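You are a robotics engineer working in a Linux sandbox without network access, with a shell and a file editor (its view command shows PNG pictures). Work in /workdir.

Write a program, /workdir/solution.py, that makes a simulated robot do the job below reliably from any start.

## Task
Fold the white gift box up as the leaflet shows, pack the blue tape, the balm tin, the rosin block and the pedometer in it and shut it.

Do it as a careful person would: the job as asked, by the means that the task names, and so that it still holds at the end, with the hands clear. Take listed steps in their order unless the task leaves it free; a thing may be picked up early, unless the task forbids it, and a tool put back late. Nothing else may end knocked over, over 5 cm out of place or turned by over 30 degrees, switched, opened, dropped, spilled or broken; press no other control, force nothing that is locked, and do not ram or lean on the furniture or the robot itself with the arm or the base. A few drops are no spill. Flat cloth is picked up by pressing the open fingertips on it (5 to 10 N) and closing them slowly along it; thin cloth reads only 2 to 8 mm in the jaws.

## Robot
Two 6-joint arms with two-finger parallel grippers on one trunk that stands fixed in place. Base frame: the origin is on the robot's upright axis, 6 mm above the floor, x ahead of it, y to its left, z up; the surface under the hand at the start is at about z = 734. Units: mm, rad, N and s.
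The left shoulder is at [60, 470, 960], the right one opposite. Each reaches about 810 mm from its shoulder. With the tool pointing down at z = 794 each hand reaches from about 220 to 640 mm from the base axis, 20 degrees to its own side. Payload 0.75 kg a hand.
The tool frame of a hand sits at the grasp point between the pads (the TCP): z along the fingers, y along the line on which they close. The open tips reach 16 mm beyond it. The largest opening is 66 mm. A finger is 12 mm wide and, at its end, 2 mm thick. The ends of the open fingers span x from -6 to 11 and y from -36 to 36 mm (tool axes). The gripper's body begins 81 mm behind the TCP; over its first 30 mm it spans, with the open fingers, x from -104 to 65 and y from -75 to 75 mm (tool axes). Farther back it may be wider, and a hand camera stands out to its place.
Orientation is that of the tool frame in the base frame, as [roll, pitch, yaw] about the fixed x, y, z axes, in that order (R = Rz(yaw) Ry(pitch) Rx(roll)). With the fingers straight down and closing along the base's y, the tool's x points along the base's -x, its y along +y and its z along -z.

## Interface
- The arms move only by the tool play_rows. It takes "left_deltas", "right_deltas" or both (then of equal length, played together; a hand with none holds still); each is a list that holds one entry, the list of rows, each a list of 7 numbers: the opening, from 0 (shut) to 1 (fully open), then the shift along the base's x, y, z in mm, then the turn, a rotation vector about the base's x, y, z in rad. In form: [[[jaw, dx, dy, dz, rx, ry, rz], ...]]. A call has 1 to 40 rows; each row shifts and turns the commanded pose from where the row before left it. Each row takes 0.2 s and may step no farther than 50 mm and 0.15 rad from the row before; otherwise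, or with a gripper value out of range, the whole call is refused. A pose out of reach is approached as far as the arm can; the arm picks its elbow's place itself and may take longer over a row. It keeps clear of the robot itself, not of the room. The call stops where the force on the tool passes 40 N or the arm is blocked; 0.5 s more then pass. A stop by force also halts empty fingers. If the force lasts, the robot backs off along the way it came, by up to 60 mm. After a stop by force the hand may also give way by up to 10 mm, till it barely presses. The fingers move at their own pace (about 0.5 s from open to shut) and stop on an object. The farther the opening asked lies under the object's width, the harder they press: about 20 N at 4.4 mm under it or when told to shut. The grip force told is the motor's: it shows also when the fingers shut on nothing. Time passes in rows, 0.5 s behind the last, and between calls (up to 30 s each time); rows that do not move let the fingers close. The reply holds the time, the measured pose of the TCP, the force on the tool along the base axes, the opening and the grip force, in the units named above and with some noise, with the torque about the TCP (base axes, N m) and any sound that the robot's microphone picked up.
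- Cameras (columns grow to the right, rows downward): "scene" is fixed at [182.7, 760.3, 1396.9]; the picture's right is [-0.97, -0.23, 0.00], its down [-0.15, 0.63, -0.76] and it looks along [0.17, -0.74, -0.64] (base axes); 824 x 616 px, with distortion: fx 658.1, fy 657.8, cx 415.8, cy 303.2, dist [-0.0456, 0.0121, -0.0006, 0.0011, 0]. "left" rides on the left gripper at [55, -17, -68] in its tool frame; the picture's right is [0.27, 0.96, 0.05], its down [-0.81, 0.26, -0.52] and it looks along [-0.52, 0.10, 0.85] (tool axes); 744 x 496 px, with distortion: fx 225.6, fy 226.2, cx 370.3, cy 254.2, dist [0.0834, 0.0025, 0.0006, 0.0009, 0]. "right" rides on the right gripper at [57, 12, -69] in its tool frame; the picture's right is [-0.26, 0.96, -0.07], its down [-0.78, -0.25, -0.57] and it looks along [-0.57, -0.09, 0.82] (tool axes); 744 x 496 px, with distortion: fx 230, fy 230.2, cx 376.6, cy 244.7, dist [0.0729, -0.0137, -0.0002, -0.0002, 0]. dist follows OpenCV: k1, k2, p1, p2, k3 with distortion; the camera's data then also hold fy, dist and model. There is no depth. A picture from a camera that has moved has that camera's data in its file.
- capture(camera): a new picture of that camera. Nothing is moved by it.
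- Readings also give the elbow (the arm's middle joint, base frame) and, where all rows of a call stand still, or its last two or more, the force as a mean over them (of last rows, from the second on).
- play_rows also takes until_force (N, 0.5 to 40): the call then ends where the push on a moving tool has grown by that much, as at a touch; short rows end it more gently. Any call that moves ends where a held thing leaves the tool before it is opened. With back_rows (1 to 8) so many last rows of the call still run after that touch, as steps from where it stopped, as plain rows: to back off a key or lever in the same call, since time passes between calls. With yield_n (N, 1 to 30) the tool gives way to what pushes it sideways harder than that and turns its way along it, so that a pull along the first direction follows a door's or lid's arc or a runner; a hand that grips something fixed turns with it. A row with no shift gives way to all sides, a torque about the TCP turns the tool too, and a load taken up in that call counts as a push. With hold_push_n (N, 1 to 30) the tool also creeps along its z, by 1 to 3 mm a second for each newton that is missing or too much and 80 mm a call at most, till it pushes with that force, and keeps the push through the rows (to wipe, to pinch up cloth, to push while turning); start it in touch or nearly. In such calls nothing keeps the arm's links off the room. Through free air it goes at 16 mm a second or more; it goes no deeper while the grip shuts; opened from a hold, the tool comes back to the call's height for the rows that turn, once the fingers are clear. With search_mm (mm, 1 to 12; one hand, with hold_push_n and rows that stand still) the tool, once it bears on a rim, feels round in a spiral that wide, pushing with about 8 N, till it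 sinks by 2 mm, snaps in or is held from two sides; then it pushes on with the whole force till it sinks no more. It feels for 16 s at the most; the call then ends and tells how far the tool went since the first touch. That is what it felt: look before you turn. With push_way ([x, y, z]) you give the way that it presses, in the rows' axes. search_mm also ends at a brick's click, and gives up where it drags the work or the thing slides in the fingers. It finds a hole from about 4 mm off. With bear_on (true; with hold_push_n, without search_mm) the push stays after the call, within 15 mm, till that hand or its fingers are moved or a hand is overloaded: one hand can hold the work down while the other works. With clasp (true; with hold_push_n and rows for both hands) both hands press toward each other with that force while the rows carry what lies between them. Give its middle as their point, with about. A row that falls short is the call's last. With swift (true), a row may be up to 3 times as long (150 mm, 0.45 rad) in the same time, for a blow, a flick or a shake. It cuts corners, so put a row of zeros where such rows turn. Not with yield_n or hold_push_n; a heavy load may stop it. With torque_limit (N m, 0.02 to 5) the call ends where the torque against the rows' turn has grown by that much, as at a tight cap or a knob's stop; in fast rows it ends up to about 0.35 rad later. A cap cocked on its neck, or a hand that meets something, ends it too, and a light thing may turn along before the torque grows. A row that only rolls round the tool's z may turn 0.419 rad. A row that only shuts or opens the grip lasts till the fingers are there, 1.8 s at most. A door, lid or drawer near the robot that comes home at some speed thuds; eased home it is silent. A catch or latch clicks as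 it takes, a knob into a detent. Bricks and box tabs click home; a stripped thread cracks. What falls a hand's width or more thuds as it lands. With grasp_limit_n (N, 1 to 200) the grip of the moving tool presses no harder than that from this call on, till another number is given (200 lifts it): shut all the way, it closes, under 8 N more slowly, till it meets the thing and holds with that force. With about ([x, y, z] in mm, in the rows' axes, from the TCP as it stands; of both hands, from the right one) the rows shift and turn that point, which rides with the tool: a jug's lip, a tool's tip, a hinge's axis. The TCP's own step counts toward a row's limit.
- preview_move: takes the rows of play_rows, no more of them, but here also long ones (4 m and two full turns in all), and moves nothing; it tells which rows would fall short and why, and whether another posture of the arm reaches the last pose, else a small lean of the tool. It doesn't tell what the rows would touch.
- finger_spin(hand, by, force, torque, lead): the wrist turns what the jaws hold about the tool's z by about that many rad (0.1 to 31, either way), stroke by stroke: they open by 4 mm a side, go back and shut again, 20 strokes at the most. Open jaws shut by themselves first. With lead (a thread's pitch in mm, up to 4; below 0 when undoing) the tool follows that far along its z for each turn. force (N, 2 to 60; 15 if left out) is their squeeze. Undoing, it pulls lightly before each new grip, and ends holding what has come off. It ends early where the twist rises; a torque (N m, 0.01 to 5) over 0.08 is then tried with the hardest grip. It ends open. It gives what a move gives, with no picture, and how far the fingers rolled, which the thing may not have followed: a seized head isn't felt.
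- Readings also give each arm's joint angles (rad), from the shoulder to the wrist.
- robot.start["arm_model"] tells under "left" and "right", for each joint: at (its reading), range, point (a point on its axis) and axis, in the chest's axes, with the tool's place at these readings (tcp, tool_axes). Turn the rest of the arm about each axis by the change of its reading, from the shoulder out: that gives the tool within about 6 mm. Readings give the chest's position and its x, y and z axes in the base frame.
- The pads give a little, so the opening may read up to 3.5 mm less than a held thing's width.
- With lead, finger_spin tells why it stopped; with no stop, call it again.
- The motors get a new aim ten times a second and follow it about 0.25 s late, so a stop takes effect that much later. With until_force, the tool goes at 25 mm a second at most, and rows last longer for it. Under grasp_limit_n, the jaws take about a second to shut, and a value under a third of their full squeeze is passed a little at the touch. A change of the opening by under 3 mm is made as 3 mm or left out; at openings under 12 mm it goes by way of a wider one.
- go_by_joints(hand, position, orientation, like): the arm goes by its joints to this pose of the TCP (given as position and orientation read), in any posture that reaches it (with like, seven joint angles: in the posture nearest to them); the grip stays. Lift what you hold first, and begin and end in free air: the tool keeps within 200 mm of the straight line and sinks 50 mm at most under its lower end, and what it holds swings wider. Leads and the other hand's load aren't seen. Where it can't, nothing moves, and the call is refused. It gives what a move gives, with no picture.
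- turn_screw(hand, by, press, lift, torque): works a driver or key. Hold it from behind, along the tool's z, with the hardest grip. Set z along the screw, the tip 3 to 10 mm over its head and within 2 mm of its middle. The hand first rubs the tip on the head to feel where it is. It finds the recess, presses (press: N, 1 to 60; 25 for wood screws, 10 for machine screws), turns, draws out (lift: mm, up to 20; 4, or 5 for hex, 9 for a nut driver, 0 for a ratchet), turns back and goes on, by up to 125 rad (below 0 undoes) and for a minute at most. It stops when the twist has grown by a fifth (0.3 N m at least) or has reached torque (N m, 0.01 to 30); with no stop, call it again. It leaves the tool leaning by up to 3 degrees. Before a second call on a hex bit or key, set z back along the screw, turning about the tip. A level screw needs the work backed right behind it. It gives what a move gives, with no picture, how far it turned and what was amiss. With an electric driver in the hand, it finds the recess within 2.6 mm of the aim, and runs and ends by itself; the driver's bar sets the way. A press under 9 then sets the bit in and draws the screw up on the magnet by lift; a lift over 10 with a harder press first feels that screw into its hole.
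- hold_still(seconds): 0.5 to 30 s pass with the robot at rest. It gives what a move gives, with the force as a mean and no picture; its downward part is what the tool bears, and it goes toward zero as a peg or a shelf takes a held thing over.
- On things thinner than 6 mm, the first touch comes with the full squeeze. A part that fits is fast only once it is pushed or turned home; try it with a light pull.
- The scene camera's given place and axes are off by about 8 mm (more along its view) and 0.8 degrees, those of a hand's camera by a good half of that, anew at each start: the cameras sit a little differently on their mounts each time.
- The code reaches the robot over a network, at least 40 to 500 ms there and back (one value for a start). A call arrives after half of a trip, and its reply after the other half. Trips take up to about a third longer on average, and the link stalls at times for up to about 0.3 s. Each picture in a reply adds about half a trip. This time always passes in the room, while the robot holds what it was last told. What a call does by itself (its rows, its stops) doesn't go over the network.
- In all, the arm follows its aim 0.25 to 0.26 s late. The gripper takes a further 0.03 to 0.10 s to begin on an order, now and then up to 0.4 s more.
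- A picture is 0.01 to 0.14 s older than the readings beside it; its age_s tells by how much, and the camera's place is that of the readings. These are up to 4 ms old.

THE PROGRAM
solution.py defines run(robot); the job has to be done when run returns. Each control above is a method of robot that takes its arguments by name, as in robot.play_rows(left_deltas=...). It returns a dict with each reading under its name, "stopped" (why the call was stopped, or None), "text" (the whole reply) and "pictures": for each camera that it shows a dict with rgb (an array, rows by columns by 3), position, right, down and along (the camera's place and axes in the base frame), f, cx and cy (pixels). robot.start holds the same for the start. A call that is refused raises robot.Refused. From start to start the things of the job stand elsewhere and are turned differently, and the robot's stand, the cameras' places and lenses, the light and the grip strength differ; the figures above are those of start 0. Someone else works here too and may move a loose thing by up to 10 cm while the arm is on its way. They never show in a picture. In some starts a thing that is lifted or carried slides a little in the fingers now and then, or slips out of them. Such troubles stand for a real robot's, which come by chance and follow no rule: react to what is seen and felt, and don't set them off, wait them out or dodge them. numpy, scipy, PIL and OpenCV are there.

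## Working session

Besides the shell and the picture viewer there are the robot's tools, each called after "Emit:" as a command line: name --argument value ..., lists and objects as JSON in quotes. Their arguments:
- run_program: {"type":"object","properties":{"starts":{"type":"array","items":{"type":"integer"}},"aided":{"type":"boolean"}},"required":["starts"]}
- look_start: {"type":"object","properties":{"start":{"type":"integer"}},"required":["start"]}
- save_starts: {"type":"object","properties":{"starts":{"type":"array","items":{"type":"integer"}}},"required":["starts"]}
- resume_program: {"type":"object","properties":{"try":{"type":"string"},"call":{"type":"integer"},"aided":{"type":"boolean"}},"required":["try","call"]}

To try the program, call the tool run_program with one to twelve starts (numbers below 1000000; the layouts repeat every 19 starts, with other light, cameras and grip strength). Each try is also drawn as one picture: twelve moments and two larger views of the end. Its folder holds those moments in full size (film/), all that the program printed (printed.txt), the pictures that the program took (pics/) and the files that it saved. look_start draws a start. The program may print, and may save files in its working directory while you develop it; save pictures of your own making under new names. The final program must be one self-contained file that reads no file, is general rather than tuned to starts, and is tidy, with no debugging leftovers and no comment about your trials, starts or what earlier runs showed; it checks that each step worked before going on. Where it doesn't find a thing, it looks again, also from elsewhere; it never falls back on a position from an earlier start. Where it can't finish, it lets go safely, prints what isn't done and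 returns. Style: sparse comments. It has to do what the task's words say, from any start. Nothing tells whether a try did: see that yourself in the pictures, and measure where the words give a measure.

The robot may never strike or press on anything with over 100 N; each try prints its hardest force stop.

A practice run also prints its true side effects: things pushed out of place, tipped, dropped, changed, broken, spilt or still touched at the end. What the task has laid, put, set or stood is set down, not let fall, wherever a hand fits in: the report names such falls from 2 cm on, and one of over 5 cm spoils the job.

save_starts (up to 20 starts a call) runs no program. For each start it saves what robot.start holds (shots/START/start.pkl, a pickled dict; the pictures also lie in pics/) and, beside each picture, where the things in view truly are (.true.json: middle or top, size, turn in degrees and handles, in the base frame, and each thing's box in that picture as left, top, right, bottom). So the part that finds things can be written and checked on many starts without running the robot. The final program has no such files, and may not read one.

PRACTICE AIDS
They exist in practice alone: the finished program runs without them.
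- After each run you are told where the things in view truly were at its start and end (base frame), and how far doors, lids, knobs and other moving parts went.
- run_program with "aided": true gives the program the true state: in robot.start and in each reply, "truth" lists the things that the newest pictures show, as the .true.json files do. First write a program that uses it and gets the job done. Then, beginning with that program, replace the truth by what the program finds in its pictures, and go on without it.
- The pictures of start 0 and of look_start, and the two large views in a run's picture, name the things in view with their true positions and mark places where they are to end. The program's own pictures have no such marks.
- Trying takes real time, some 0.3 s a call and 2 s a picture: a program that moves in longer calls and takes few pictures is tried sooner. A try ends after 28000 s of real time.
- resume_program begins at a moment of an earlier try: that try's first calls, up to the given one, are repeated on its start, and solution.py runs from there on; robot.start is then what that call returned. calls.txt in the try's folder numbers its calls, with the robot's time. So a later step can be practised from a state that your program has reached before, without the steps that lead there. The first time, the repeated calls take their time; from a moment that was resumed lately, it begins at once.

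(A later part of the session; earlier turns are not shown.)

```bash
cd /workdir && cat src/30_box.py src/40_survey.py src/42_table.py src/43_goods.py src/44_track.py
```

```text
# ---------------------------------------------------------------- the box

# Box frame: origin in the middle of the floor panel, y toward the lid. Outlines are given for x > 0.
CARD = 3.0
HALF_OUTLINE = [
    (0, -187.3), (27.2, -187.3), (29.2, -190.4), (60.4, -190.4), (62.4, -187.3), (75.9, -187.3), (78.8, -141.5),
    (78.8, -134.5), (84.6, -134.5), (84.6, -143.2), (117.8, -143.2), (127.8, -122.7), (127.8, -83), (129.6, -83),
    (129.6, 83), (127.8, 83), (127.8, 118.8), (117.6, 138.9), (84.7, 138.9), (84.7, 135), (77.7, 135),
    (77.7, 140.9), (86.3, 143.1), (97.6, 151.7), (108.2, 167.8), (117.1, 184.7), (117.1, 275.8), (78, 291.2),
    (77.8, 298), (72.3, 298), (60.6, 337.7), (0, 337.7)]
HALF_SLOT = [(26.6, -82), (26.6, -77.8), (63, -77.8), (63, -82), (26.6, -82)]

# Panel: its parent, a point on its crease, the way it lies from there, and its outline.
PANELS = {"floor": (None, (0, 0), (0, 1), [(81.5, -86.6), (81.5, 86.6)]),
          "front": ("floor", (0, -86.6), (0, -1), [(83, -134.6), (83, -86.6)]),
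          "top": ("front", (0, -134.6), (0, -1), [(78.8, -141.5), (78.8, -134.6)]),
          "inner": ("top", (0, -141.5), (0, -1), [(75.9, -187.3), (78.8, -141.5)]),
          "back": ("floor", (0, 86.6), (0, 1), [(81.5, 86.6), (81.5, 134.4)]),
          "lid": ("back", (0, 134.4), (0, 1), [(77.6, 134.4), (77.6, 297.5)]),
          "flap": ("lid", (0, 297.5), (0, 1), [(72.3, 297.5), (60.6, 337.7)])}
for *_, half in PANELS.values():
    half += [(-x, y) for x, y in half[::-1]]
for hand, s in zip(HANDS, (-1, 1)):
    for name, parent, (x, y), (u, v), outline in (
            ("side", "floor", (81.5, 0), (1, 0), [(81.5, -83), (129.6, -83), (129.6, 83), (81.5, 83)]),
            ("front ear", hand + " side", (106, -83.1), (0, -1), [(84.6, -83)] + HALF_OUTLINE[9:13]),
            ("back ear", hand + " side", (106, 83.2), (0, 1), HALF_OUTLINE[15:19] + [(84.7, 83)]),
            ("wing", "lid", (77.6, 230), (1, 0), HALF_OUTLINE[21:28])):
        PANELS[f"{hand} {name}"] = parent, (s * x, y), (s * u, v), [(s * x, y) for x, y in outline[::s]]


def grid(outline):
    outline = np.array(outline, float)
    rim = np.vstack([np.linspace(a, b, int(norm(b - a) / 14) + 2) for a, b in zip(outline, np.roll(outline, 1, 0))])
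    rings = np.linspace(0, 1, int(np.ptp(outline, axis=0).min() / 30) + 2)[1:]
    return np.insert(np.vstack([rim.mean(0) + (rim - rim.mean(0)) * k for k in rings]), 2, 0, 1)


GRIDS = {name: grid(panel[3]) for name, panel in PANELS.items()}


def crease(name):
    """Frame on a panel's crease in the flat blank: x points away from the panel, z up."""
    _, point, way, _ = PANELS[name]
    return level(*point, 0, np.arctan2(-way[1], -way[0]))


class Box:
    """Where the box is and how far each crease is folded, in degrees."""

    def __init__(self, place, angles=None):
        self.place = place
        self.angles = dict(angles or dict.fromkeys(PANELS, 0.0))

    def frame(self, name):
        """Takes a panel's points from the flat blank to where they are now."""
        parent, point, way, _ = PANELS[name]
        if parent is None:
            return self.place
        return self.frame(parent) @ turn(vec(*point, 0), (way[1], -way[0], 0), self.angles[name])

    def folded(self, **angles):
        return Box(self.place, {**self.angles, **angles})

    def crease(self, name):
        return self.frame(PANELS[name][0]) @ crease(name)

    def balls(self, names=PANELS):
        P = np.vstack([apply(self.frame(name), GRIDS[name]) for name in names])
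        return np.c_[P, np.full(len(P), 3.0)]


def blank_edges():
    lines = [np.insert(np.array(line, float), 2, CARD / 2, 1) for line in (HALF_OUTLINE, HALF_SLOT)]
    lines += [line[::-1] * [-1, 1, 1] for line in lines]
    P, along = edge_points([(a, b) for line in lines for a, b in zip(line, line[1:]) if norm(b - a) > 9], 2.5)
    return P, along, np.cross(along, Z)


BLANK = blank_edges()


def search_blank(view, camera, z, yaws, near=None):
    """The place on the plane at height z where the picture's edges best match the flat blank."""
    cell, half = 4.0, 90
    xs, ys = np.meshgrid(np.arange(0, 900, cell), np.arange(-700, 900, cell), indexing="ij")
    top = sample(view.red, view.project(apply(inv(camera), np.stack([xs, ys, xs * 0 + z], -1))))
    top = np.log(np.where(top > 40, top, np.nan))
    slope = np.nan_to_num(np.stack(np.gradient(top), -1))
    slope = cv2.GaussianBlur((slope / np.hypot(norm(slope), 0.12)[..., None]).astype(np.float32), (0, 0), 2)
    slope = cv2.copyMakeBorder(slope, half, half, half, half, cv2.BORDER_CONSTANT)
    allowed = True if near is None else np.hypot(xs - near[0], ys - near[1]) < 130
    best = []
    for yaw in yaws:
        R = rot(Z * yaw)
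        shape = np.zeros((2 * half + 1, 2 * half + 1, 2), np.float32)
        i, j = np.round(BLANK[0] @ R.T / cell).astype(int).T[:2] + half
        np.add.at(shape, (i, j), -(BLANK[2] @ R.T)[:, :2])
        score = cv2.matchTemplate(slope, shape, cv2.TM_CCORR) * allowed
        k = score.argmax()
        best.append((score.flat[k], xs.flat[k], ys.flat[k], z, yaw))
    return level(*max(best)[1:])


def fit_blank(view, T, reaches=(20, 14, 9, 6, 4, 3, 2)):
    """The flat blank's pose in the camera and the weights of that fit, or None where it does not match."""
    T, weights, ok = fit_edges(view, view.red, T, BLANK, reaches, vec(0.05, 0.05, 0.05, 20, 20, 20), darkest=35)
    if ok.sum() < 200:
        return None
    uv = view.project(apply(T, BLANK[0]))
    lit = sample(cv2.erode(view.red, np.ones((7, 7))), uv) > 45
    return (T, weights) if (ok & lit).sum() > 0.6 * lit.sum() else None


# ---------------------------------------------------------------- calibration

class Survey:
    """Calibrates joints and cameras against pictures of the flat blank and touches on it."""

    ARM_SPREAD = np.r_[[0.03] * 3, [0.06] * 3, [0.007] * 3, 4, 4, 6]
    SCENE_SPREAD = np.r_[[0.015] * 3, 10, 10, 20]
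    PLAY = np.diag(vec(0.002, 0.002, 0.002, 0.5, 0.5, 0.4) ** 2)

    def __init__(self, rig):
        self.arms = rig.arms
        self.scene_given = camera_pose(rig.robot.start["pictures"]["scene"])
        self.scene = self.scene_given
        self.z, self.colours = 742.0, {}
        self.forget()

    def forget(self):
        self.places, self.sightings, self.touches = [], [], {}

    @property
    def sound(self):
        """Whether the touches and all sightings but one agree."""
        seen, felt = np.split(self.misses, [6 * len(self.sightings)])
        return (norm(seen.reshape(-1, 6)) > 6).sum() < 2 and abs(felt).max() < 4

    @property
    def box(self):
        x, y, yaw = self.places[-1]
        return level(x, y, self.z, yaw)

    def camera(self, arm, q=None):
        if arm is None:
            return self.scene
        return arm.fk((arm.q if q is None else q) + arm.offset) @ arm.bracket @ twist(arm.mount)

    def new_place(self, T):
        self.places.append(vec(T[0, 3], T[1, 3], heading(T)))

    def add(self, view, T, weights):
        cov = np.linalg.inv(weights / 4 + np.eye(6) * 1e-6) + self.PLAY
        self.sightings.append((view.arm, view.q, len(self.places) - 1, inv(T), np.linalg.cholesky(np.linalg.inv(cov)).T))
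        self.adjust()
        view.camera = inv(T)
        card, table = (view.at(view.rgb, BLANK[0] + BLANK[2] * out) for out in (-8, 12))
        lit = (card[:, 0] > 1.15 * table[:, 0]) & (table[:, 1] > 70)
        self.colours[view.arm] = self.colours.get(view.arm, []) + list(zip(card[lit][::9], table[lit][::9]))

    def calibrated(self, view):
        pairs = np.array(self.colours[view.arm])
        view.calibrate(self.camera(view.arm, view.q), *np.median(pairs / pairs[..., 1:2], axis=0))
        return view

    def adjust(self):
        places, z = np.array(self.places), self.z

        def miss(x):
            for arm, part in zip(self.arms, x[:24].reshape(2, 12)):
                arm.offset, arm.mount = part[:6], part[6:]
            self.scene = self.scene_given @ twist(x[24:30])
            self.z = z + x[30]
            self.places = list(places + x[31:].reshape(-1, 3))
            boxes = [level(p[0], p[1], self.z, p[2]) for p in self.places]
            seen = [W @ untwist(inv(self.camera(arm, q)) @ boxes[i] @ T) for arm, q, i, T, W in self.sightings]
            tips = [arm.fk(q + arm.offset) for arm, q in self.touches.items()]
            felt = [(apply(T, lowest_corner(T))[2] - self.z - CARD / 2) / 0.3 for T in tips]
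            return np.concatenate(seen + [felt])

        x = np.concatenate([np.r_[a.offset, a.mount] for a in self.arms]
                           + [untwist(inv(self.scene_given) @ self.scene), np.zeros(1 + places.size)])
        spread = np.r_[self.ARM_SPREAD, self.ARM_SPREAD, self.SCENE_SPREAD, 20, [50, 50, 0.2] * len(places)]
        for soft in (12, 4, 1.5):
            x, self.misses, _ = solve(miss, x, spread * 1.5, soft, 2)



# ---------------------------------------------------------------- the table

TRAY = vec(85, 100)
TRAY_FLOOR = 4.0
TRUNK_X, TRUNK_Z = 180, 833


def outside(P, half, radius=0.0):
    """Signed distance from a rounded rectangle around the origin."""
    d = abs(P[..., :2]) - half + radius
    return norm(np.maximum(d, 0)) + np.minimum(d.max(-1), 0) - radius


def rim(half, radius, z, spacing=4.0):
    """Points around a rounded rectangle, with the directions along it and outward."""
    turns = [(k + t) * np.pi / 2 for k in range(4) for t in np.linspace(1e-3, 1 - 1e-3, int(radius / spacing) + 2)]
    out = np.c_[np.cos(turns), np.sin(turns)]
    corners = np.insert(np.sign(out) * (half - radius) + out * radius, 2, z, 1)
    P, along = edge_points(zip(corners, np.roll(corners, -1, 0)), spacing)
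    return P, along, np.cross(along, Z)


def largest(mask):
    labels, _ = ndimage.label(mask)
    return labels == np.bincount(labels.ravel(), minlength=2)[1:].argmax() + 1


class Table:
    """A map of the table top from many pictures: where it is bare, and where the tray and the leaflet stand."""

    CELL, CORNER, SIZE = 5.0, vec(60, -700), (170, 300)

    def __init__(self, views, blank):
        self.z = blank[2, 3] - CARD / 2
        self.cells = cells = np.insert(np.moveaxis(np.indices(self.SIZE), 0, -1) * self.CELL + self.CORNER, 2, self.z, -1)
        bare, white, dark = self.census(views)
        under = cKDTree(Box(blank).balls()[:, :3]).query(cells)[0] < 22
        self.tray = self.match_tray(dark & ~under, bare, 0)
        if self.tray is not None:
            under |= outside(apply(inv(self.tray), cells), TRAY) < 14
        hull = cv2.convexHull(cv2.findNonZero(largest(bare | under).astype(np.uint8) * bare))
        top = cv2.fillConvexPoly(np.zeros(self.SIZE, np.uint8), hull, 1) > 0
        taken = ndimage.binary_opening(top & ~bare & ~under, iterations=2)
        self.to_edge, self.to_things = self.depth(ndimage.binary_erosion(top)) + self.CELL, self.depth(~taken)
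        self.leaflet = self.leaning_sheet(cells[largest(taken & white)])

    def depth(self, mask):
        return (ndimage.distance_transform_edt(mask) - ndimage.distance_transform_edt(~mask)) * self.CELL

    def read(self, field, P):
        return ndimage.map_coordinates(field, ((P[:, :2] - self.CORNER) / self.CELL).T, order=1, mode="nearest")

    def shows_in(self, view):
        """The pixels where there is nothing but the table behind the box."""
        rows, columns = np.indices(view.light.shape)[:, 4::8, 4::8]
        rays = view.rays(np.stack([columns, rows], -1))
        P = view.eye + rays * (self.z - view.eye[2]) / np.minimum(rays[:, 2:], -0.01)
        room = self.read(np.minimum(self.to_edge - 30, self.to_things), P).reshape(rows.shape)
        return cv2.resize(room, view.light.shape[::-1]) > 5

    def census(self, views):
        green, white, seen = np.zeros((3, *self.SIZE))
        for view in views:
            steep = unit(view.eye - self.cells)[..., 2] > 0.3
            lit = view.light > 0.65 * np.median(view.light[view.table])
            green += view.at(ndimage.binary_erosion(view.table & lit), self.cells) * steep
            white += view.at(view.white & (view.light > 110), self.cells) * steep
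            seen += (view.at(view.light, self.cells) > 0) * steep
        bare = ndimage.median_filter(green > 0.25 * white, 3)
        return bare, white > 0, ~bare & (white < 0.25 * seen) & (self.cells[..., 0] > TRUNK_X)

    def find_tray(self, views, near):
        bare, _, dark = self.census(views)
        return self.match_tray(dark & (norm(self.cells - near[:3, 3]) < 330) & (self.to_edge > 0), bare, heading(near))

    def match_tray(self, dark, bare, about):
        around = np.insert(np.moveaxis(np.indices((65, 65)) - 32, 0, -1) * self.CELL, 2, 0, -1)
        image, best = dark.astype(np.float32) - bare, []
        for yaw in about + rad(np.arange(-90, 90, 2)):
            d = outside(around @ rot(Z * yaw), TRAY, 12)
            inner, ring = d < 0, (d > 0) & (d < 25)
            score = cv2.filter2D(image, -1, inner / inner.sum() - ring / ring.sum())
            cell = np.unravel_index(score.argmax(), self.SIZE)
            best.append((score[cell], *(np.multiply(cell, self.CELL) + self.CORNER), self.z, yaw))
        return level(*max(best)[1:]) if max(best)[0] > 1.3 else None

    def leaning_sheet(self, foot):
        """Balls on a sheet that leans back from the near edge of its footprint."""
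        if len(foot) < 200:
            return np.zeros((0, 4))
        depths = np.array([foot @ rot(Z * yaw)[0] for yaw in rad(np.arange(-44, 45, 2))])
        depths -= np.percentile(depths, 1, axis=1)[:, None]
        depth = depths[(depths < 12).sum(1).argmax()]
        return np.insert(foot + np.outer(depth * 1.8, Z), 3, 4, 1)[depth < 160][::7]



# ---------------------------------------------------------------- the goods

class Good:
    """A thing to pack: the range of its hue, and the half sizes, corner radius and heights of its coloured part."""

    def __init__(self, name, hues, half, radius, heights, width):
        self.name, self.hues, self.half, self.radius, self.heights = name, hues, vec(*half), radius, heights
        self.width, self.round = width, radius > 10
        self.place, self.packed = None, False

    def outlines(self, view):
        hue, saturation, light = cv2.split(cv2.cvtColor(view.colour, cv2.COLOR_RGB2HSV))
        low, high = self.hues
        for least in (0.22, 0.4, 0.65):
            mask = ((hue - low) % 360 < high - low) & (saturation > least) & (saturation * light > 24)
            mask = cv2.morphologyEx(mask.astype(np.uint8), cv2.MORPH_CLOSE, np.ones((3, 3)))
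            for contour in cv2.findContours(mask, cv2.RETR_LIST, cv2.CHAIN_APPROX_NONE)[0]:
                hull = cv2.convexHull(contour)[:, 0]
                if cv2.contourArea(contour, True) < -100 and (hull > 0).all() and (hull + 1 < mask.shape[::-1]).all():
                    yield np.vstack([np.linspace(a, b, int(norm(b - a) / 2) + 1, endpoint=False)
                                     for a, b in zip(hull, np.roll(hull, 1, 0))])

    def find(self, view, z):
        """The place on the plane at height z where a patch of its colour has its outline, or None."""
        fits = [(1.4, None)]
        for outline in self.outlines(view):
            rays = view.rays(outline)
            if rays[:, 2].max() > -0.45:
                continue
            P = np.array([view.eye + rays * (z + h - view.eye[2]) / rays[:, 2:] for h in self.heights])
            middle = shift(*P.mean((0, 1))[:2], z)

            def miss(x):
                return outside(apply(inv(middle @ level(*x[:2], 0, x[2])), P), self.half, self.radius).min(0) - x[3]

            for yaw in (0,) if self.round else (-1, 0, 1):
                x, r, _ = solve(miss, vec(0, 0, yaw, 0), vec(20, 20, 2, 0.3), 1.5, 8)
                fits.append((abs(r).mean() + abs(x[3]) / 3, middle @ level(*x[:2], 0, x[2])))
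        return min(fits, key=lambda fit: fit[0])[1]

    def distance(self, P):
        return outside(apply(inv(self.place), P), self.half, self.radius) - (self.width / 2 - self.half[0])


def all_goods():
    return [Good("rosin block", (-5, 45), (22.5, 27.5), 1, (0, 10, 20), 45),
            Good("balm tin", (95, 165), (21.5, 21.5), 21.5, (20,), 49),
            Good("blue tape", (195, 240), (22.5, 22.5), 22.5, (0, 10, 20), 45),
            Good("pedometer", (250, 305), (20, 27), 4, (0, 9, 18), 40)]


# ---------------------------------------------------------------- tracking the box

def panel_edges():
    """Points around every panel, the ways along and out of it there, its number, and which lie on cut edges."""
    outlines = [np.insert(np.array(panel[3], float), 2, 0, 1) for panel in PANELS.values()]
    parts = [edge_points(zip(outline, np.roll(outline, -1, 0)), 4) for outline in outlines]
    P, along = map(np.vstack, zip(*parts))
    number = np.repeat(np.arange(len(parts)), [len(points) for points, _ in parts])
    return P, along, np.cross(along, Z), number, cKDTree(BLANK[0]).query(P)[0] < 2.5


*EDGES, PANEL_OF, CUT = panel_edges()
Match = namedtuple("Match", "camera cut found points normals pixels expected")


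def edge_frames(box):
    return np.array([box.frame(name) for name in PANELS])[PANEL_OF]


def render(view, frames):
    """The box's mask, its outline's points on the panels, and which cut edges face the camera."""
    P, _, outward = EDGES
    rays = unit(P + np.einsum("nji,nj->ni", frames[:, :3, :3], frames[:, :3, 3] - view.eye))
    facing = -(rays * outward).sum(1)
    outline = P + np.outer(np.sign(facing * rays[:, 2]), Z * CARD / 2)
    uv, mask = np.int32(view.pixels(apply(frames, outline)) * 8), np.zeros(view.light.shape, np.uint8)
    for number in range(len(PANELS)):
        cv2.fillPoly(mask, [uv[PANEL_OF == number]], 1, shift=3)
    return mask, outline, CUT & (facing > 0.3)


class Tracker:
    """Fits the folding box to pictures, by its outline against the table and by the brown of its cut edges."""

    def __init__(self, views, table, prior, names=()):
        self.views, self.prior, self.names = views, prior, names
        for view in views:
            warmth = cv2.GaussianBlur((view.colour[..., 0] - view.colour[..., 2]) / (view.light + 40), (0, 0), 0.8)
            view.brown = cv2.morphologyEx(warmth, cv2.MORPH_TOPHAT, np.ones((9, 9))) * (view.light > 50) * 30
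            view.lines = cv2.GaussianBlur(np.clip(view.brown - 0.5, 0, 1), (0, 0), 1)
            view.card = (view.white & table.shows_in(view)).astype(np.float32) - view.table

    def score(self, box):
        frames = edge_frames(box)
        total = -sum(min(abs(box.angles[name] - self.prior.angles[name]) * 3, 80) for name in PANELS)
        for view in self.views:
            mask, _, brown = render(view, frames)
            uv = view.pixels(apply(frames[brown], EDGES[0][brown]))
            uv = uv[np.unique(np.round(uv / 2) @ (1, 1j), return_index=True)[1]]
            total += cv2.mean(view.card, mask)[0] * cv2.countNonZero(mask) + 15 * np.nansum(sample(view.lines, uv))
        return total

    def climb(self, box, steps):
        moves = np.vstack([np.zeros(3), np.eye(3), -np.eye(3)])
        for step in steps:
            box = max((Box(box.place @ level(x, y, 0, yaw / 200), box.angles) for x, y, yaw in step * moves), key=self.score)
        return box

    def sweep(self, box):
        """Try each named crease at all its angles, and the lid's two creases together."""
        trials = [[{"top": t, name: t} if name == "inner" else {name: t}
                   for t in range({"ear": -60, "flap": -30}.get(name.split()[-1], 0), 112, 3)]
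                  for name in self.names if name != "top"]
        if "lid" in self.names:
            trials.insert(0, [{"back": back, "lid": lid} for back, lid in product(range(0, 91, 10), repeat=2)])
        for changes in trials:
            box = max((box.folded(**change) for change in [{}, *changes]), key=self.score)
        return box

    def search(self):
        for steps in ((8, 8, 4, 4, 4, 2, 2, 2), np.repeat((32, 16, 8, 4, 2), 5)):
            box = self.prior
            for _ in range(2):
                box = self.sweep(self.climb(box, steps))
            box, outline, _, expected = self.refine(box, (6, 4, 3))
            if outline >= max(150, 0.8 * (expected - 20)):
                return box

    def follow(self):
        box, outline, cuts, expected = self.refine(self.prior, (16, 10, 6, 4, 3))
        return box if outline + cuts / 3 >= 0.5 * (expected - 20) else None

    def matches(self, camera, frames, reach):
        view = self.views[camera]
        mask, outline, brown = render(view, frames)
        M, k = inv(view.camera) @ frames, np.arange(-reach - 1, reach + 1.01, 0.5)
        for cut, P in enumerate((outline, EDGES[0])):
            uv, n = edge_normals(view, apply(M, P), *(apply(M, P + way) - apply(M, P) for way in EDGES[1:]))
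            line = uv[:, None] + n[:, None] * k[:, None]
            if cut:
                shows, strength = brown, sample(view.brown, line)[:, 2:-2]
            else:
                green, beyond = sample(view.green, line), sample(view.card, line[:, 2:-2] + 2.5 * n[:, None])
                strength = (green[:, 4:] - green[:, :-4]) * (green[:, :-4] < 0.6) * (beyond < -0.5) * 5
                shows = (sample(mask, uv + 2.5 * n) == 0) & (sample(view.light, line).min(1) > 45) & (abs(beyond[:, -1]) > 0.5)
            found, at, best = peaks(np.nan_to_num(strength), k[2:-2])
            found &= shows & (best > 1)
            yield Match(camera, cut, found, P[found], n[found], (uv + n * at[:, None])[found], shows.sum())

    def refine(self, box, reaches):
        """Fit place and angles. Also counts the outline and cut points that agree, and the outline points in view."""
        def posed(x):
            return Box(box.place @ level(*x[:2], 0, x[2]), {name: box.angles[name] + d for name, d in zip(PANELS, x[3:])})

        def misses(x):
            frames, flaws = edge_frames(posed(x)), x[3 + len(PANELS):].reshape(-1, 7)
            for match in matches:
                view, flaw = self.views[match.camera], flaws[match.camera]
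                uv = view.project(apply(twist(flaw) @ inv(view.camera) @ frames[match.found], match.points))
                yield ((uv - match.pixels) * match.normals).sum(1) + flaw[6] * (not match.cut)

        spread = np.r_[1, 1, 0.004, [2 if name in self.names else 0.5 for name in PANELS],
                       np.tile([0.0012] * 3 + [0.3] * 3 + [0.1], len(self.views))]
        x = np.zeros(len(spread))
        for reach in reaches:
            matches = [m for camera in range(len(self.views)) for m in self.matches(camera, edge_frames(posed(x)), reach)]
            x, *_ = solve(lambda x: np.concatenate(list(misses(x))), x, spread, max(reach / 5, 0.8), 2)
        agree = [(abs(r) < 1.5).sum() for r in misses(x)]
        return posed(x), sum(agree[::2]), sum(agree[1::2]), sum(match.expected for match in matches[::2])
```

```bash
cd /workdir && cat src/45_room.py src/50_eyes.py
```

```text
# ---------------------------------------------------------------- planning

# Balls (x, y, z, radius) that cover a hand and one finger, measured from the fingertips.
PALM = np.array([(x, y, -104, 17) for x in (-14, 14) for y in (-62, -31, 0, 31, 62)] + [
    (56, 0, -98, 20), (-86, 0, -133, 29), (-50, 0, -128, 24), (0, 0, -140, 36), (0, 0, -180, 34), (0, 0, -216, 40)], float)
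FINGER = np.array([(0, 2, -7, 6), (0, 5, -19, 9), (-9, 7, -34, 9), (9, 7, -34, 9), (-15, 11, -52, 12),
                   (15, 11, -52, 12), (-19, 15, -74, 15), (19, 15, -74, 15)], float)


def balls(arm, q, jaw):
    T, _, points = arm.chain(q + arm.offset)
    finger = FINGER + (0, jaw / 2, 0, 0)
    hand = np.vstack([finger, finger * (1, -1, 1, 1), PALM])
    forearm = [np.r_[points[3] + (points[2] - points[3]) * t, 36] for t in (0.2, 0.4, 0.6, 0.8)]
    return np.vstack([np.c_[apply(T, hand[:, :3]), hand[:, 3]], forearm])


def clearance(A, B):
    return (cdist(A[:, :3], B[:, :3]) - A[:, 3:] - B[:, 3]).min() if len(B) else 999.0


def tight(room, wanted):
    """A cost that is 0 with the wanted room, 1 with none, and steep beyond."""
    return max(0, 1 - room / wanted) ** 2


def sum_below(terms, limit):
    total = 0
    for term in terms:
        total += term
        if total >= limit:
            break
    return total


def above(stop, height):
    return shift(0, 0, height) @ stop[0], stop[1]


class Option:
    """One way for an arm to do a stroke. path() gives its (pose, jaw, force) stops, and actions between them."""

    def __init__(self, arm, path, cost, step=4, avoid=(), upright=1.0, smooth=True):
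        self.arm, self.path, self.step, self.avoid = arm, path, step, avoid
        self.stops = [stop for stop in path() if not callable(stop)]
        self.q = np.array([arm.joints(stop[0]) for stop in self.stops])
        margin, turns = arm.margin(self.q), abs(np.diff(self.q, axis=0)).max(initial=0)
        self.cost = cost + tight(margin, 0.16) + 200 * max(0, -margin) + 4 * smooth * max(0, turns - 0.7) ** 2
        self.cost += max(0, abs(self.q[:, 3]).max() - 1.3) + upright * np.mean([1 + s[0][2, 2] for s in self.stops])


def options(arm, path, *choices, cost=lambda *choice: 0, **traits):
    return [Option(arm, partial(path, *choice), cost(*choice), **traits) for choice in product(*choices)]


class Planner(Rig):
    """Chooses postures and free paths that keep clear of the robot, the room and the box."""

    def __init__(self, robot):
        super().__init__(robot)
        self.box, self.ground, self.things = None, 750.0, np.zeros((0, 4))

    def other(self, arm):
        return self.arms[arm is self.left]

    def body(self, arm):
        return balls(arm, arm.q, arm.width)

    def room(self, B):
        trunk = np.maximum(B[:, 0] - TRUNK_X, B[:, 2] - TRUNK_Z) - B[:, 3]
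        table = (B[:, 2] - B[:, 3] - self.ground)[B[:, 3] > 15]
        bases = np.array([np.r_[arm.shoulder - Z * 90, 135] for arm in self.arms])
        return min(trunk.min(), table.min() + 8, clearance(B, self.things), clearance(B, bases))

    def rate(self, options, keep=30):
        """The best of the options, with the cost of nearness to the room added."""
        best = sorted(options, key=lambda o: o.cost)[:2 * keep]
        for option in best:
            option.balls = np.vstack([balls(option.arm, q, stop[1]) for q, stop in zip(option.q, option.stops)])
            option.cost += 2 * tight(self.room(option.balls), 16)
            option.cost += tight(clearance(option.balls[option.balls[:, 3] > 8], option.avoid), 16)
        return sorted(best, key=lambda o: o.cost)[:keep]

    def choose(self, *lists, limit=4):
        choice, cost = self.weigh(*lists)
        if cost > limit:
            raise Failed("there is no room for the hands")
        return choice

    def route(self, arm, T, jaw):
        """Joint waypoints to T through free air, or None."""
        q, other = arm.joints(T), self.body(self.other(arm))
        card = self.box.balls() if self.box else np.zeros((0, 4))

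        def room(q):
            B = balls(arm, q, max(jaw, arm.jaw))
            return min(self.room(B), clearance(B, other), clearance(B, card), B[0, 2] - self.ground, 20)

        def over(T, height, back):
            away = unit((arm.shoulder - T[:3, 3]) * (0.3, 1, 0)) * back
            q = arm.joints(shift(*away[:2], max(0, self.ground + height - T[2, 3])) @ T)
            return np.clip(q, *arm.limits.T)

        if clearance(balls(arm, q, jaw), other) < 0:
            return None
        needed, best = min(room(arm.goal), room(q)) - 3, (-np.inf, None)
        for back, height in product((0, 50, 110, 170), (0, 70, 110, 160, 220, 290)):
            ways = [arm.goal, over(arm.target, height, back), over(T, height, back), q]
            free = min(room(a + (b - a) * t) for a, b in zip(ways, ways[1:])
                       for t in np.linspace(0, 1, int((abs(b - a) * (25, 25, 20, 8, 10, 5)).max()) + 2))
            best = max(best, (free, ways[1:]), key=lambda b: b[0])
            if free >= needed:
                break
        return best[1] if best[0] >= min(needed, 2) else None

    def goto(self, arm, T, jaw):
        other = self.other(arm)
        ways = self.route(arm, T, jaw)
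        if not other.busy and (not ways or clearance(balls(arm, ways[-1], jaw), self.body(other)) < 25):
            self.swing(other, self.route(other, other.rest, other.jaw) or [other.goal], other.jaw)
            ways = self.route(arm, T, jaw)
        if not ways:
            raise Failed(f"the {arm.name} hand has no free way")
        self.swing(arm, ways, jaw)

    def weigh(self, *lists):
        """The best option of one list, or the best pair from two lists for the two arms, and its cost."""
        cost, choice = np.inf, None
        for some in sorted(product(*map(self.rate, lists)), key=lambda some: sum(o.cost for o in some)):
            total = sum(o.cost for o in some)
            if total >= cost:
                break
            total += tight(clearance(some[0].balls, some[1].balls), 16) if len(some) > 1 else 0
            if total < cost:
                cost, choice = total, some
        return choice, cost

    def near(self, arm, T, short=0):
        """Go straight toward T in free air, and stop that short of it."""
        self.move(arm, blend(T, arm.target, short / max(gap(T, arm.target)[0], short, 1)))
        self.settle(arm)

    def leave(self, arm, height=60):
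        self.work(arm, shift(0, 0, height) @ arm.target, step=12)
        self.release(arm)

    def release(self, arm):
        arm.busy = False
        self.sync(arm)

    def park(self, arm):
        self.goto(arm, arm.rest, OPEN)

    def let_go(self):
        """Set down what a hand carries, and lift both hands clear."""
        for arm in self.arms:
            if arm.busy:
                if arm.jaw == 0 and arm.width > 15:
                    with suppress(Failed, self.robot.Refused):
                        self.work(arm, shift(0, 0, self.ground + 11 - arm.at[2, 3]) @ arm.at)
                with suppress(Failed, self.robot.Refused):
                    self.work(arm, (arm.at, arm.width + 12 * (arm.width > 1)), grasp_limit_n=200)
                    self.work(arm, shift(0, 0, max(5, self.ground + 75 - arm.at[2, 3])) @ arm.at, step=8)
                self.release(arm)

    @contextmanager
    def trial(self):
        try:
            yield
        except (Failed, self.robot.Refused):
            self.let_go()


# ---------------------------------------------------------------- looking

SPINS = (0, -45, 45, -90, 90, -135, 135)
LEANS = [(0, 0), *product((20, 35, 50), (0, -50, 50))]


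def leaning(arm, p, spin, lean, swing):
    """Fingertips at p, with the hand leaning toward its shoulder, or by the swing to one side of it."""
    x, y, _ = arm.shoulder - p
    return level(*p, np.arctan2(y, x) + rad(swing)) @ tool((0, 0, 0), 180 + spin - swing, (lean, 0))


def standing(arm, p, spin, lean):
    T = leaning(arm, p, spin, *lean)
    return T @ shift(*-lowest_corner(T)), 0


class Observer(Planner):
    """Calibrates the robot on the flat blank and keeps track of the box, the tray and the goods."""

    def __init__(self, robot):
        super().__init__(robot)
        self.survey, self.table, self.goods = Survey(self), None, all_goods()
        self.rng = np.random.default_rng(0)

    def picture(self, arm=None):
        name = arm.name if arm else "scene"
        return View(self.robot.capture(camera=name)["pictures"][name], arm)

    def look(self, arm):
        return self.survey.calibrated(self.picture(arm))

    def adopt_survey(self):
        self.box, self.ground = Box(self.survey.box), self.survey.z - CARD / 2

    def overviews(self, arm, x=340):
        for y, spin in ((120, 30), (300, -30)):
            self.goto(arm, tool((x, y * arm.side, 1020), spin * arm.side), OPEN)
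            yield self.picture(arm)

    def find_blank(self):
        def views():
            yield self.picture()
            yield self.picture(self.left)
            for arm in self.arms:
                yield from self.overviews(arm)
                yield self.picture()

        self.survey.forget()
        for view in views():
            camera = self.survey.camera(view.arm)
            guess = search_blank(view, camera, self.survey.z, rad(np.arange(-180, 180, 4)))
            if found := fit_blank(view, inv(camera) @ guess):
                self.survey.new_place(camera @ found[0])
                self.survey.add(view, *found)
                return self.adopt_survey()
        raise Failed("the flat box was not found")

    def sight_blank(self, view):
        camera, box = self.survey.camera(view.arm), self.survey.box
        found = fit_blank(view, inv(camera) @ box)
        if not found:
            guess = search_blank(view, camera, self.survey.z, heading(box) + rad(np.arange(-30, 31, 3)), box[:2, 3])
            found = fit_blank(view, inv(camera) @ guess)
        if found:
            self.survey.add(view, *found)
            self.adopt_survey()
        return bool(found)

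    def viewpoints(self, arm, count):
        """Varied postures from which the hand's camera sees much of the blank."""
        rng, postures = self.rng, []
        for _ in range(3000):
            p = apply(self.survey.box, rng.uniform((-90, -260, 60), (50, 200, 170)))
            T = tool(p, rng.uniform(-180, 180), rng.uniform(-32, 32, 2))
            q, body = arm.joints(T), apply(T, (-20, 0, -110))
            rays = unit(apply(inv(T @ arm.bracket) @ self.survey.box, BLANK[0][::8]))
            seen = (abs(rays[:, 0]) < 1.3 * rays[:, 2]) & (abs(rays[:, 1] / rays[:, 2] + 0.45) < 0.5)
            if (arm.margin(q) > 0.12 and abs(q[3]) < 1.3 and seen.mean() > 0.45
                    and apply(inv(self.survey.box), body)[0] < 90 and self.room(balls(arm, q, OPEN)) > 35):
                postures.append(q)
        if len(postures) < count:
            raise Failed(f"the flat box is out of the {arm.name} hand's sight")
        postures = np.array(postures)
        chosen = [postures[norm(postures - np.median(postures, 0)).argmin()]]
        while len(chosen) < count:
            chosen.append(postures[norm((postures[:, None] - chosen) * [3, 3, 2, 2, 1.5, 0.8]).min(1).argmax()])
        return [arm.fk(q + arm.offset) for q in chosen[:1] + sorted(chosen[1:], key=lambda q: q[5])]

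    def touch(self, arm):
        """Lower the shut fingertips until they rest on the blank, which tells how long the fingers are."""
        def path(x, y, spin, lean):
            stop = standing(arm, apply(self.box.place, (x, y, CARD / 2)), spin, lean)
            return [above(stop, 70), stop]

        option, = self.choose(options(arm, path, (0, -40), (0, -50, 50, -110, 110, -160), (0,), LEANS))
        hover, (T, _) = option.stops
        self.goto(arm, *hover)
        self.near(arm, T, 18)
        reached = [np.inf, arm.at[2, 3]]
        for height in np.arange(12, -29, -4):
            q = arm.q
            self.work(arm, shift(0, 0, height) @ T, step=2)
            reached.append(arm.at[2, 3])
            if reached[-3] - reached[-1] < 2.5:
                self.survey.touches[arm] = q
                self.survey.adjust()
                self.adopt_survey()
                return self.leave(arm, 90)
        raise Failed("the fingertips did not meet the card")

    def survey_from(self, arm, count):
        views = []
        self.park(self.other(arm))
        for _ in range(3):
            for T in self.viewpoints(arm, count):
                self.goto(arm, T, OPEN)
                if self.sight_blank(view := self.picture(arm)):
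                    views.append(view)
                if len(views) == count:
                    return views
        raise Failed(f"the {arm.name} hand's camera does not find the flat box")

    def calibrate_arms(self):
        """Start afresh if the sightings disagree, as they do when the blank is moved meanwhile."""
        for _ in range(3):
            with self.trial():
                views = self.survey_from(self.left, 5) + self.survey_from(self.right, 6) + self.survey_from(self.left, 2)
                for arm in self.arms:
                    self.touch(arm)
                if self.survey.sound:
                    return views
            self.find_blank()
        raise Failed("the cameras and joints could not be calibrated")

    def map_table(self):
        views = self.calibrate_arms()
        for x in (340, 410, 290):
            views += [view for arm in self.arms for view in self.overviews(arm, x)]
            self.table = Table(map(self.survey.calibrated, views), self.box.place)
            self.things, self.tray = self.table.leaflet, self.table.tray
            if self.tray is not None:
                return
        raise Failed("the tray was not found")

    def watch(self, arm, place, distance, leans, spin=0, again=0):
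        """Point the hand's camera at a place from a distance, turned another way each time it looks again."""
        def path(spin, lean):
            T = pose(rot(rad([-lean[1], lean[0], 0])) @ place[:3, :3], place[:3, 3]) @ tool((0, 0, 0), spin)
            return [(T @ shift(0, 0, -distance - 20 * again) @ inv(arm.gaze), OPEN)]

        spin += (0, 150, -60, -150)[again] * arm.side
        option, = self.choose(options(arm, path, spin + vec(0, -20, 20, -45, 45), leans, upright=0,
                                      cost=lambda turned, lean: ((turned - spin) / 70) ** 2 + norm(vec(*lean) - leans[0]) / 80))
        self.goto(arm, *option.stops[0])

    def observe(self, names=()):
        """See where the box is and how far the named creases are folded."""
        for again in range(3):
            place = self.box.place
            with suppress(Failed):
                self.watch(self.right, place @ shift(0, 20, 20), 340, [*product((-18, -5), (-35, -25, -45))], 0, again)
                self.watch(self.left, place @ shift(0, 70, 50), 320, [*product((15, 0), (22, 10, 34))], 180, again)
            if box := Tracker([self.look(arm) for arm in self.arms], self.table, self.box, names).search():
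                hidden = {"left front ear": 90, "right front ear": 90} if box.angles["inner"] > 70 else {}
                self.box = box.folded(**hidden)
                return
        raise Failed("the box was lost from sight")

    def glance(self, arm):
        """Follow a small shift of the box."""
        if not (box := Tracker([self.look(arm)], self.table, self.box).follow()):
            raise Failed("the box has moved")
        self.box = box

    def views_of(self, place):
        for again in range(4):
            with suppress(Failed):
                self.watch(self.right, place, 290, [*product((-10, 0, -25), (0, -15, -30))], 0, again)
                yield self.look(self.right)

    def find_tray(self):
        views = []
        for view in self.views_of(self.tray):
            views.append(view)
            if (tray := self.table.find_tray(views, self.tray)) is not None:
                self.tray = tray
                return
        raise Failed("the tray was not found")

    def find_goods(self, goods, *places):
        for place in places:
            for view in self.views_of(place):
                for good in goods:
                    good.place = good.find(view, self.ground + TRAY_FLOOR)
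                goods = [good for good in goods if good.place is None]
                if not goods:
                    return
        raise Failed(f"the {goods[0].name} was not found")
```

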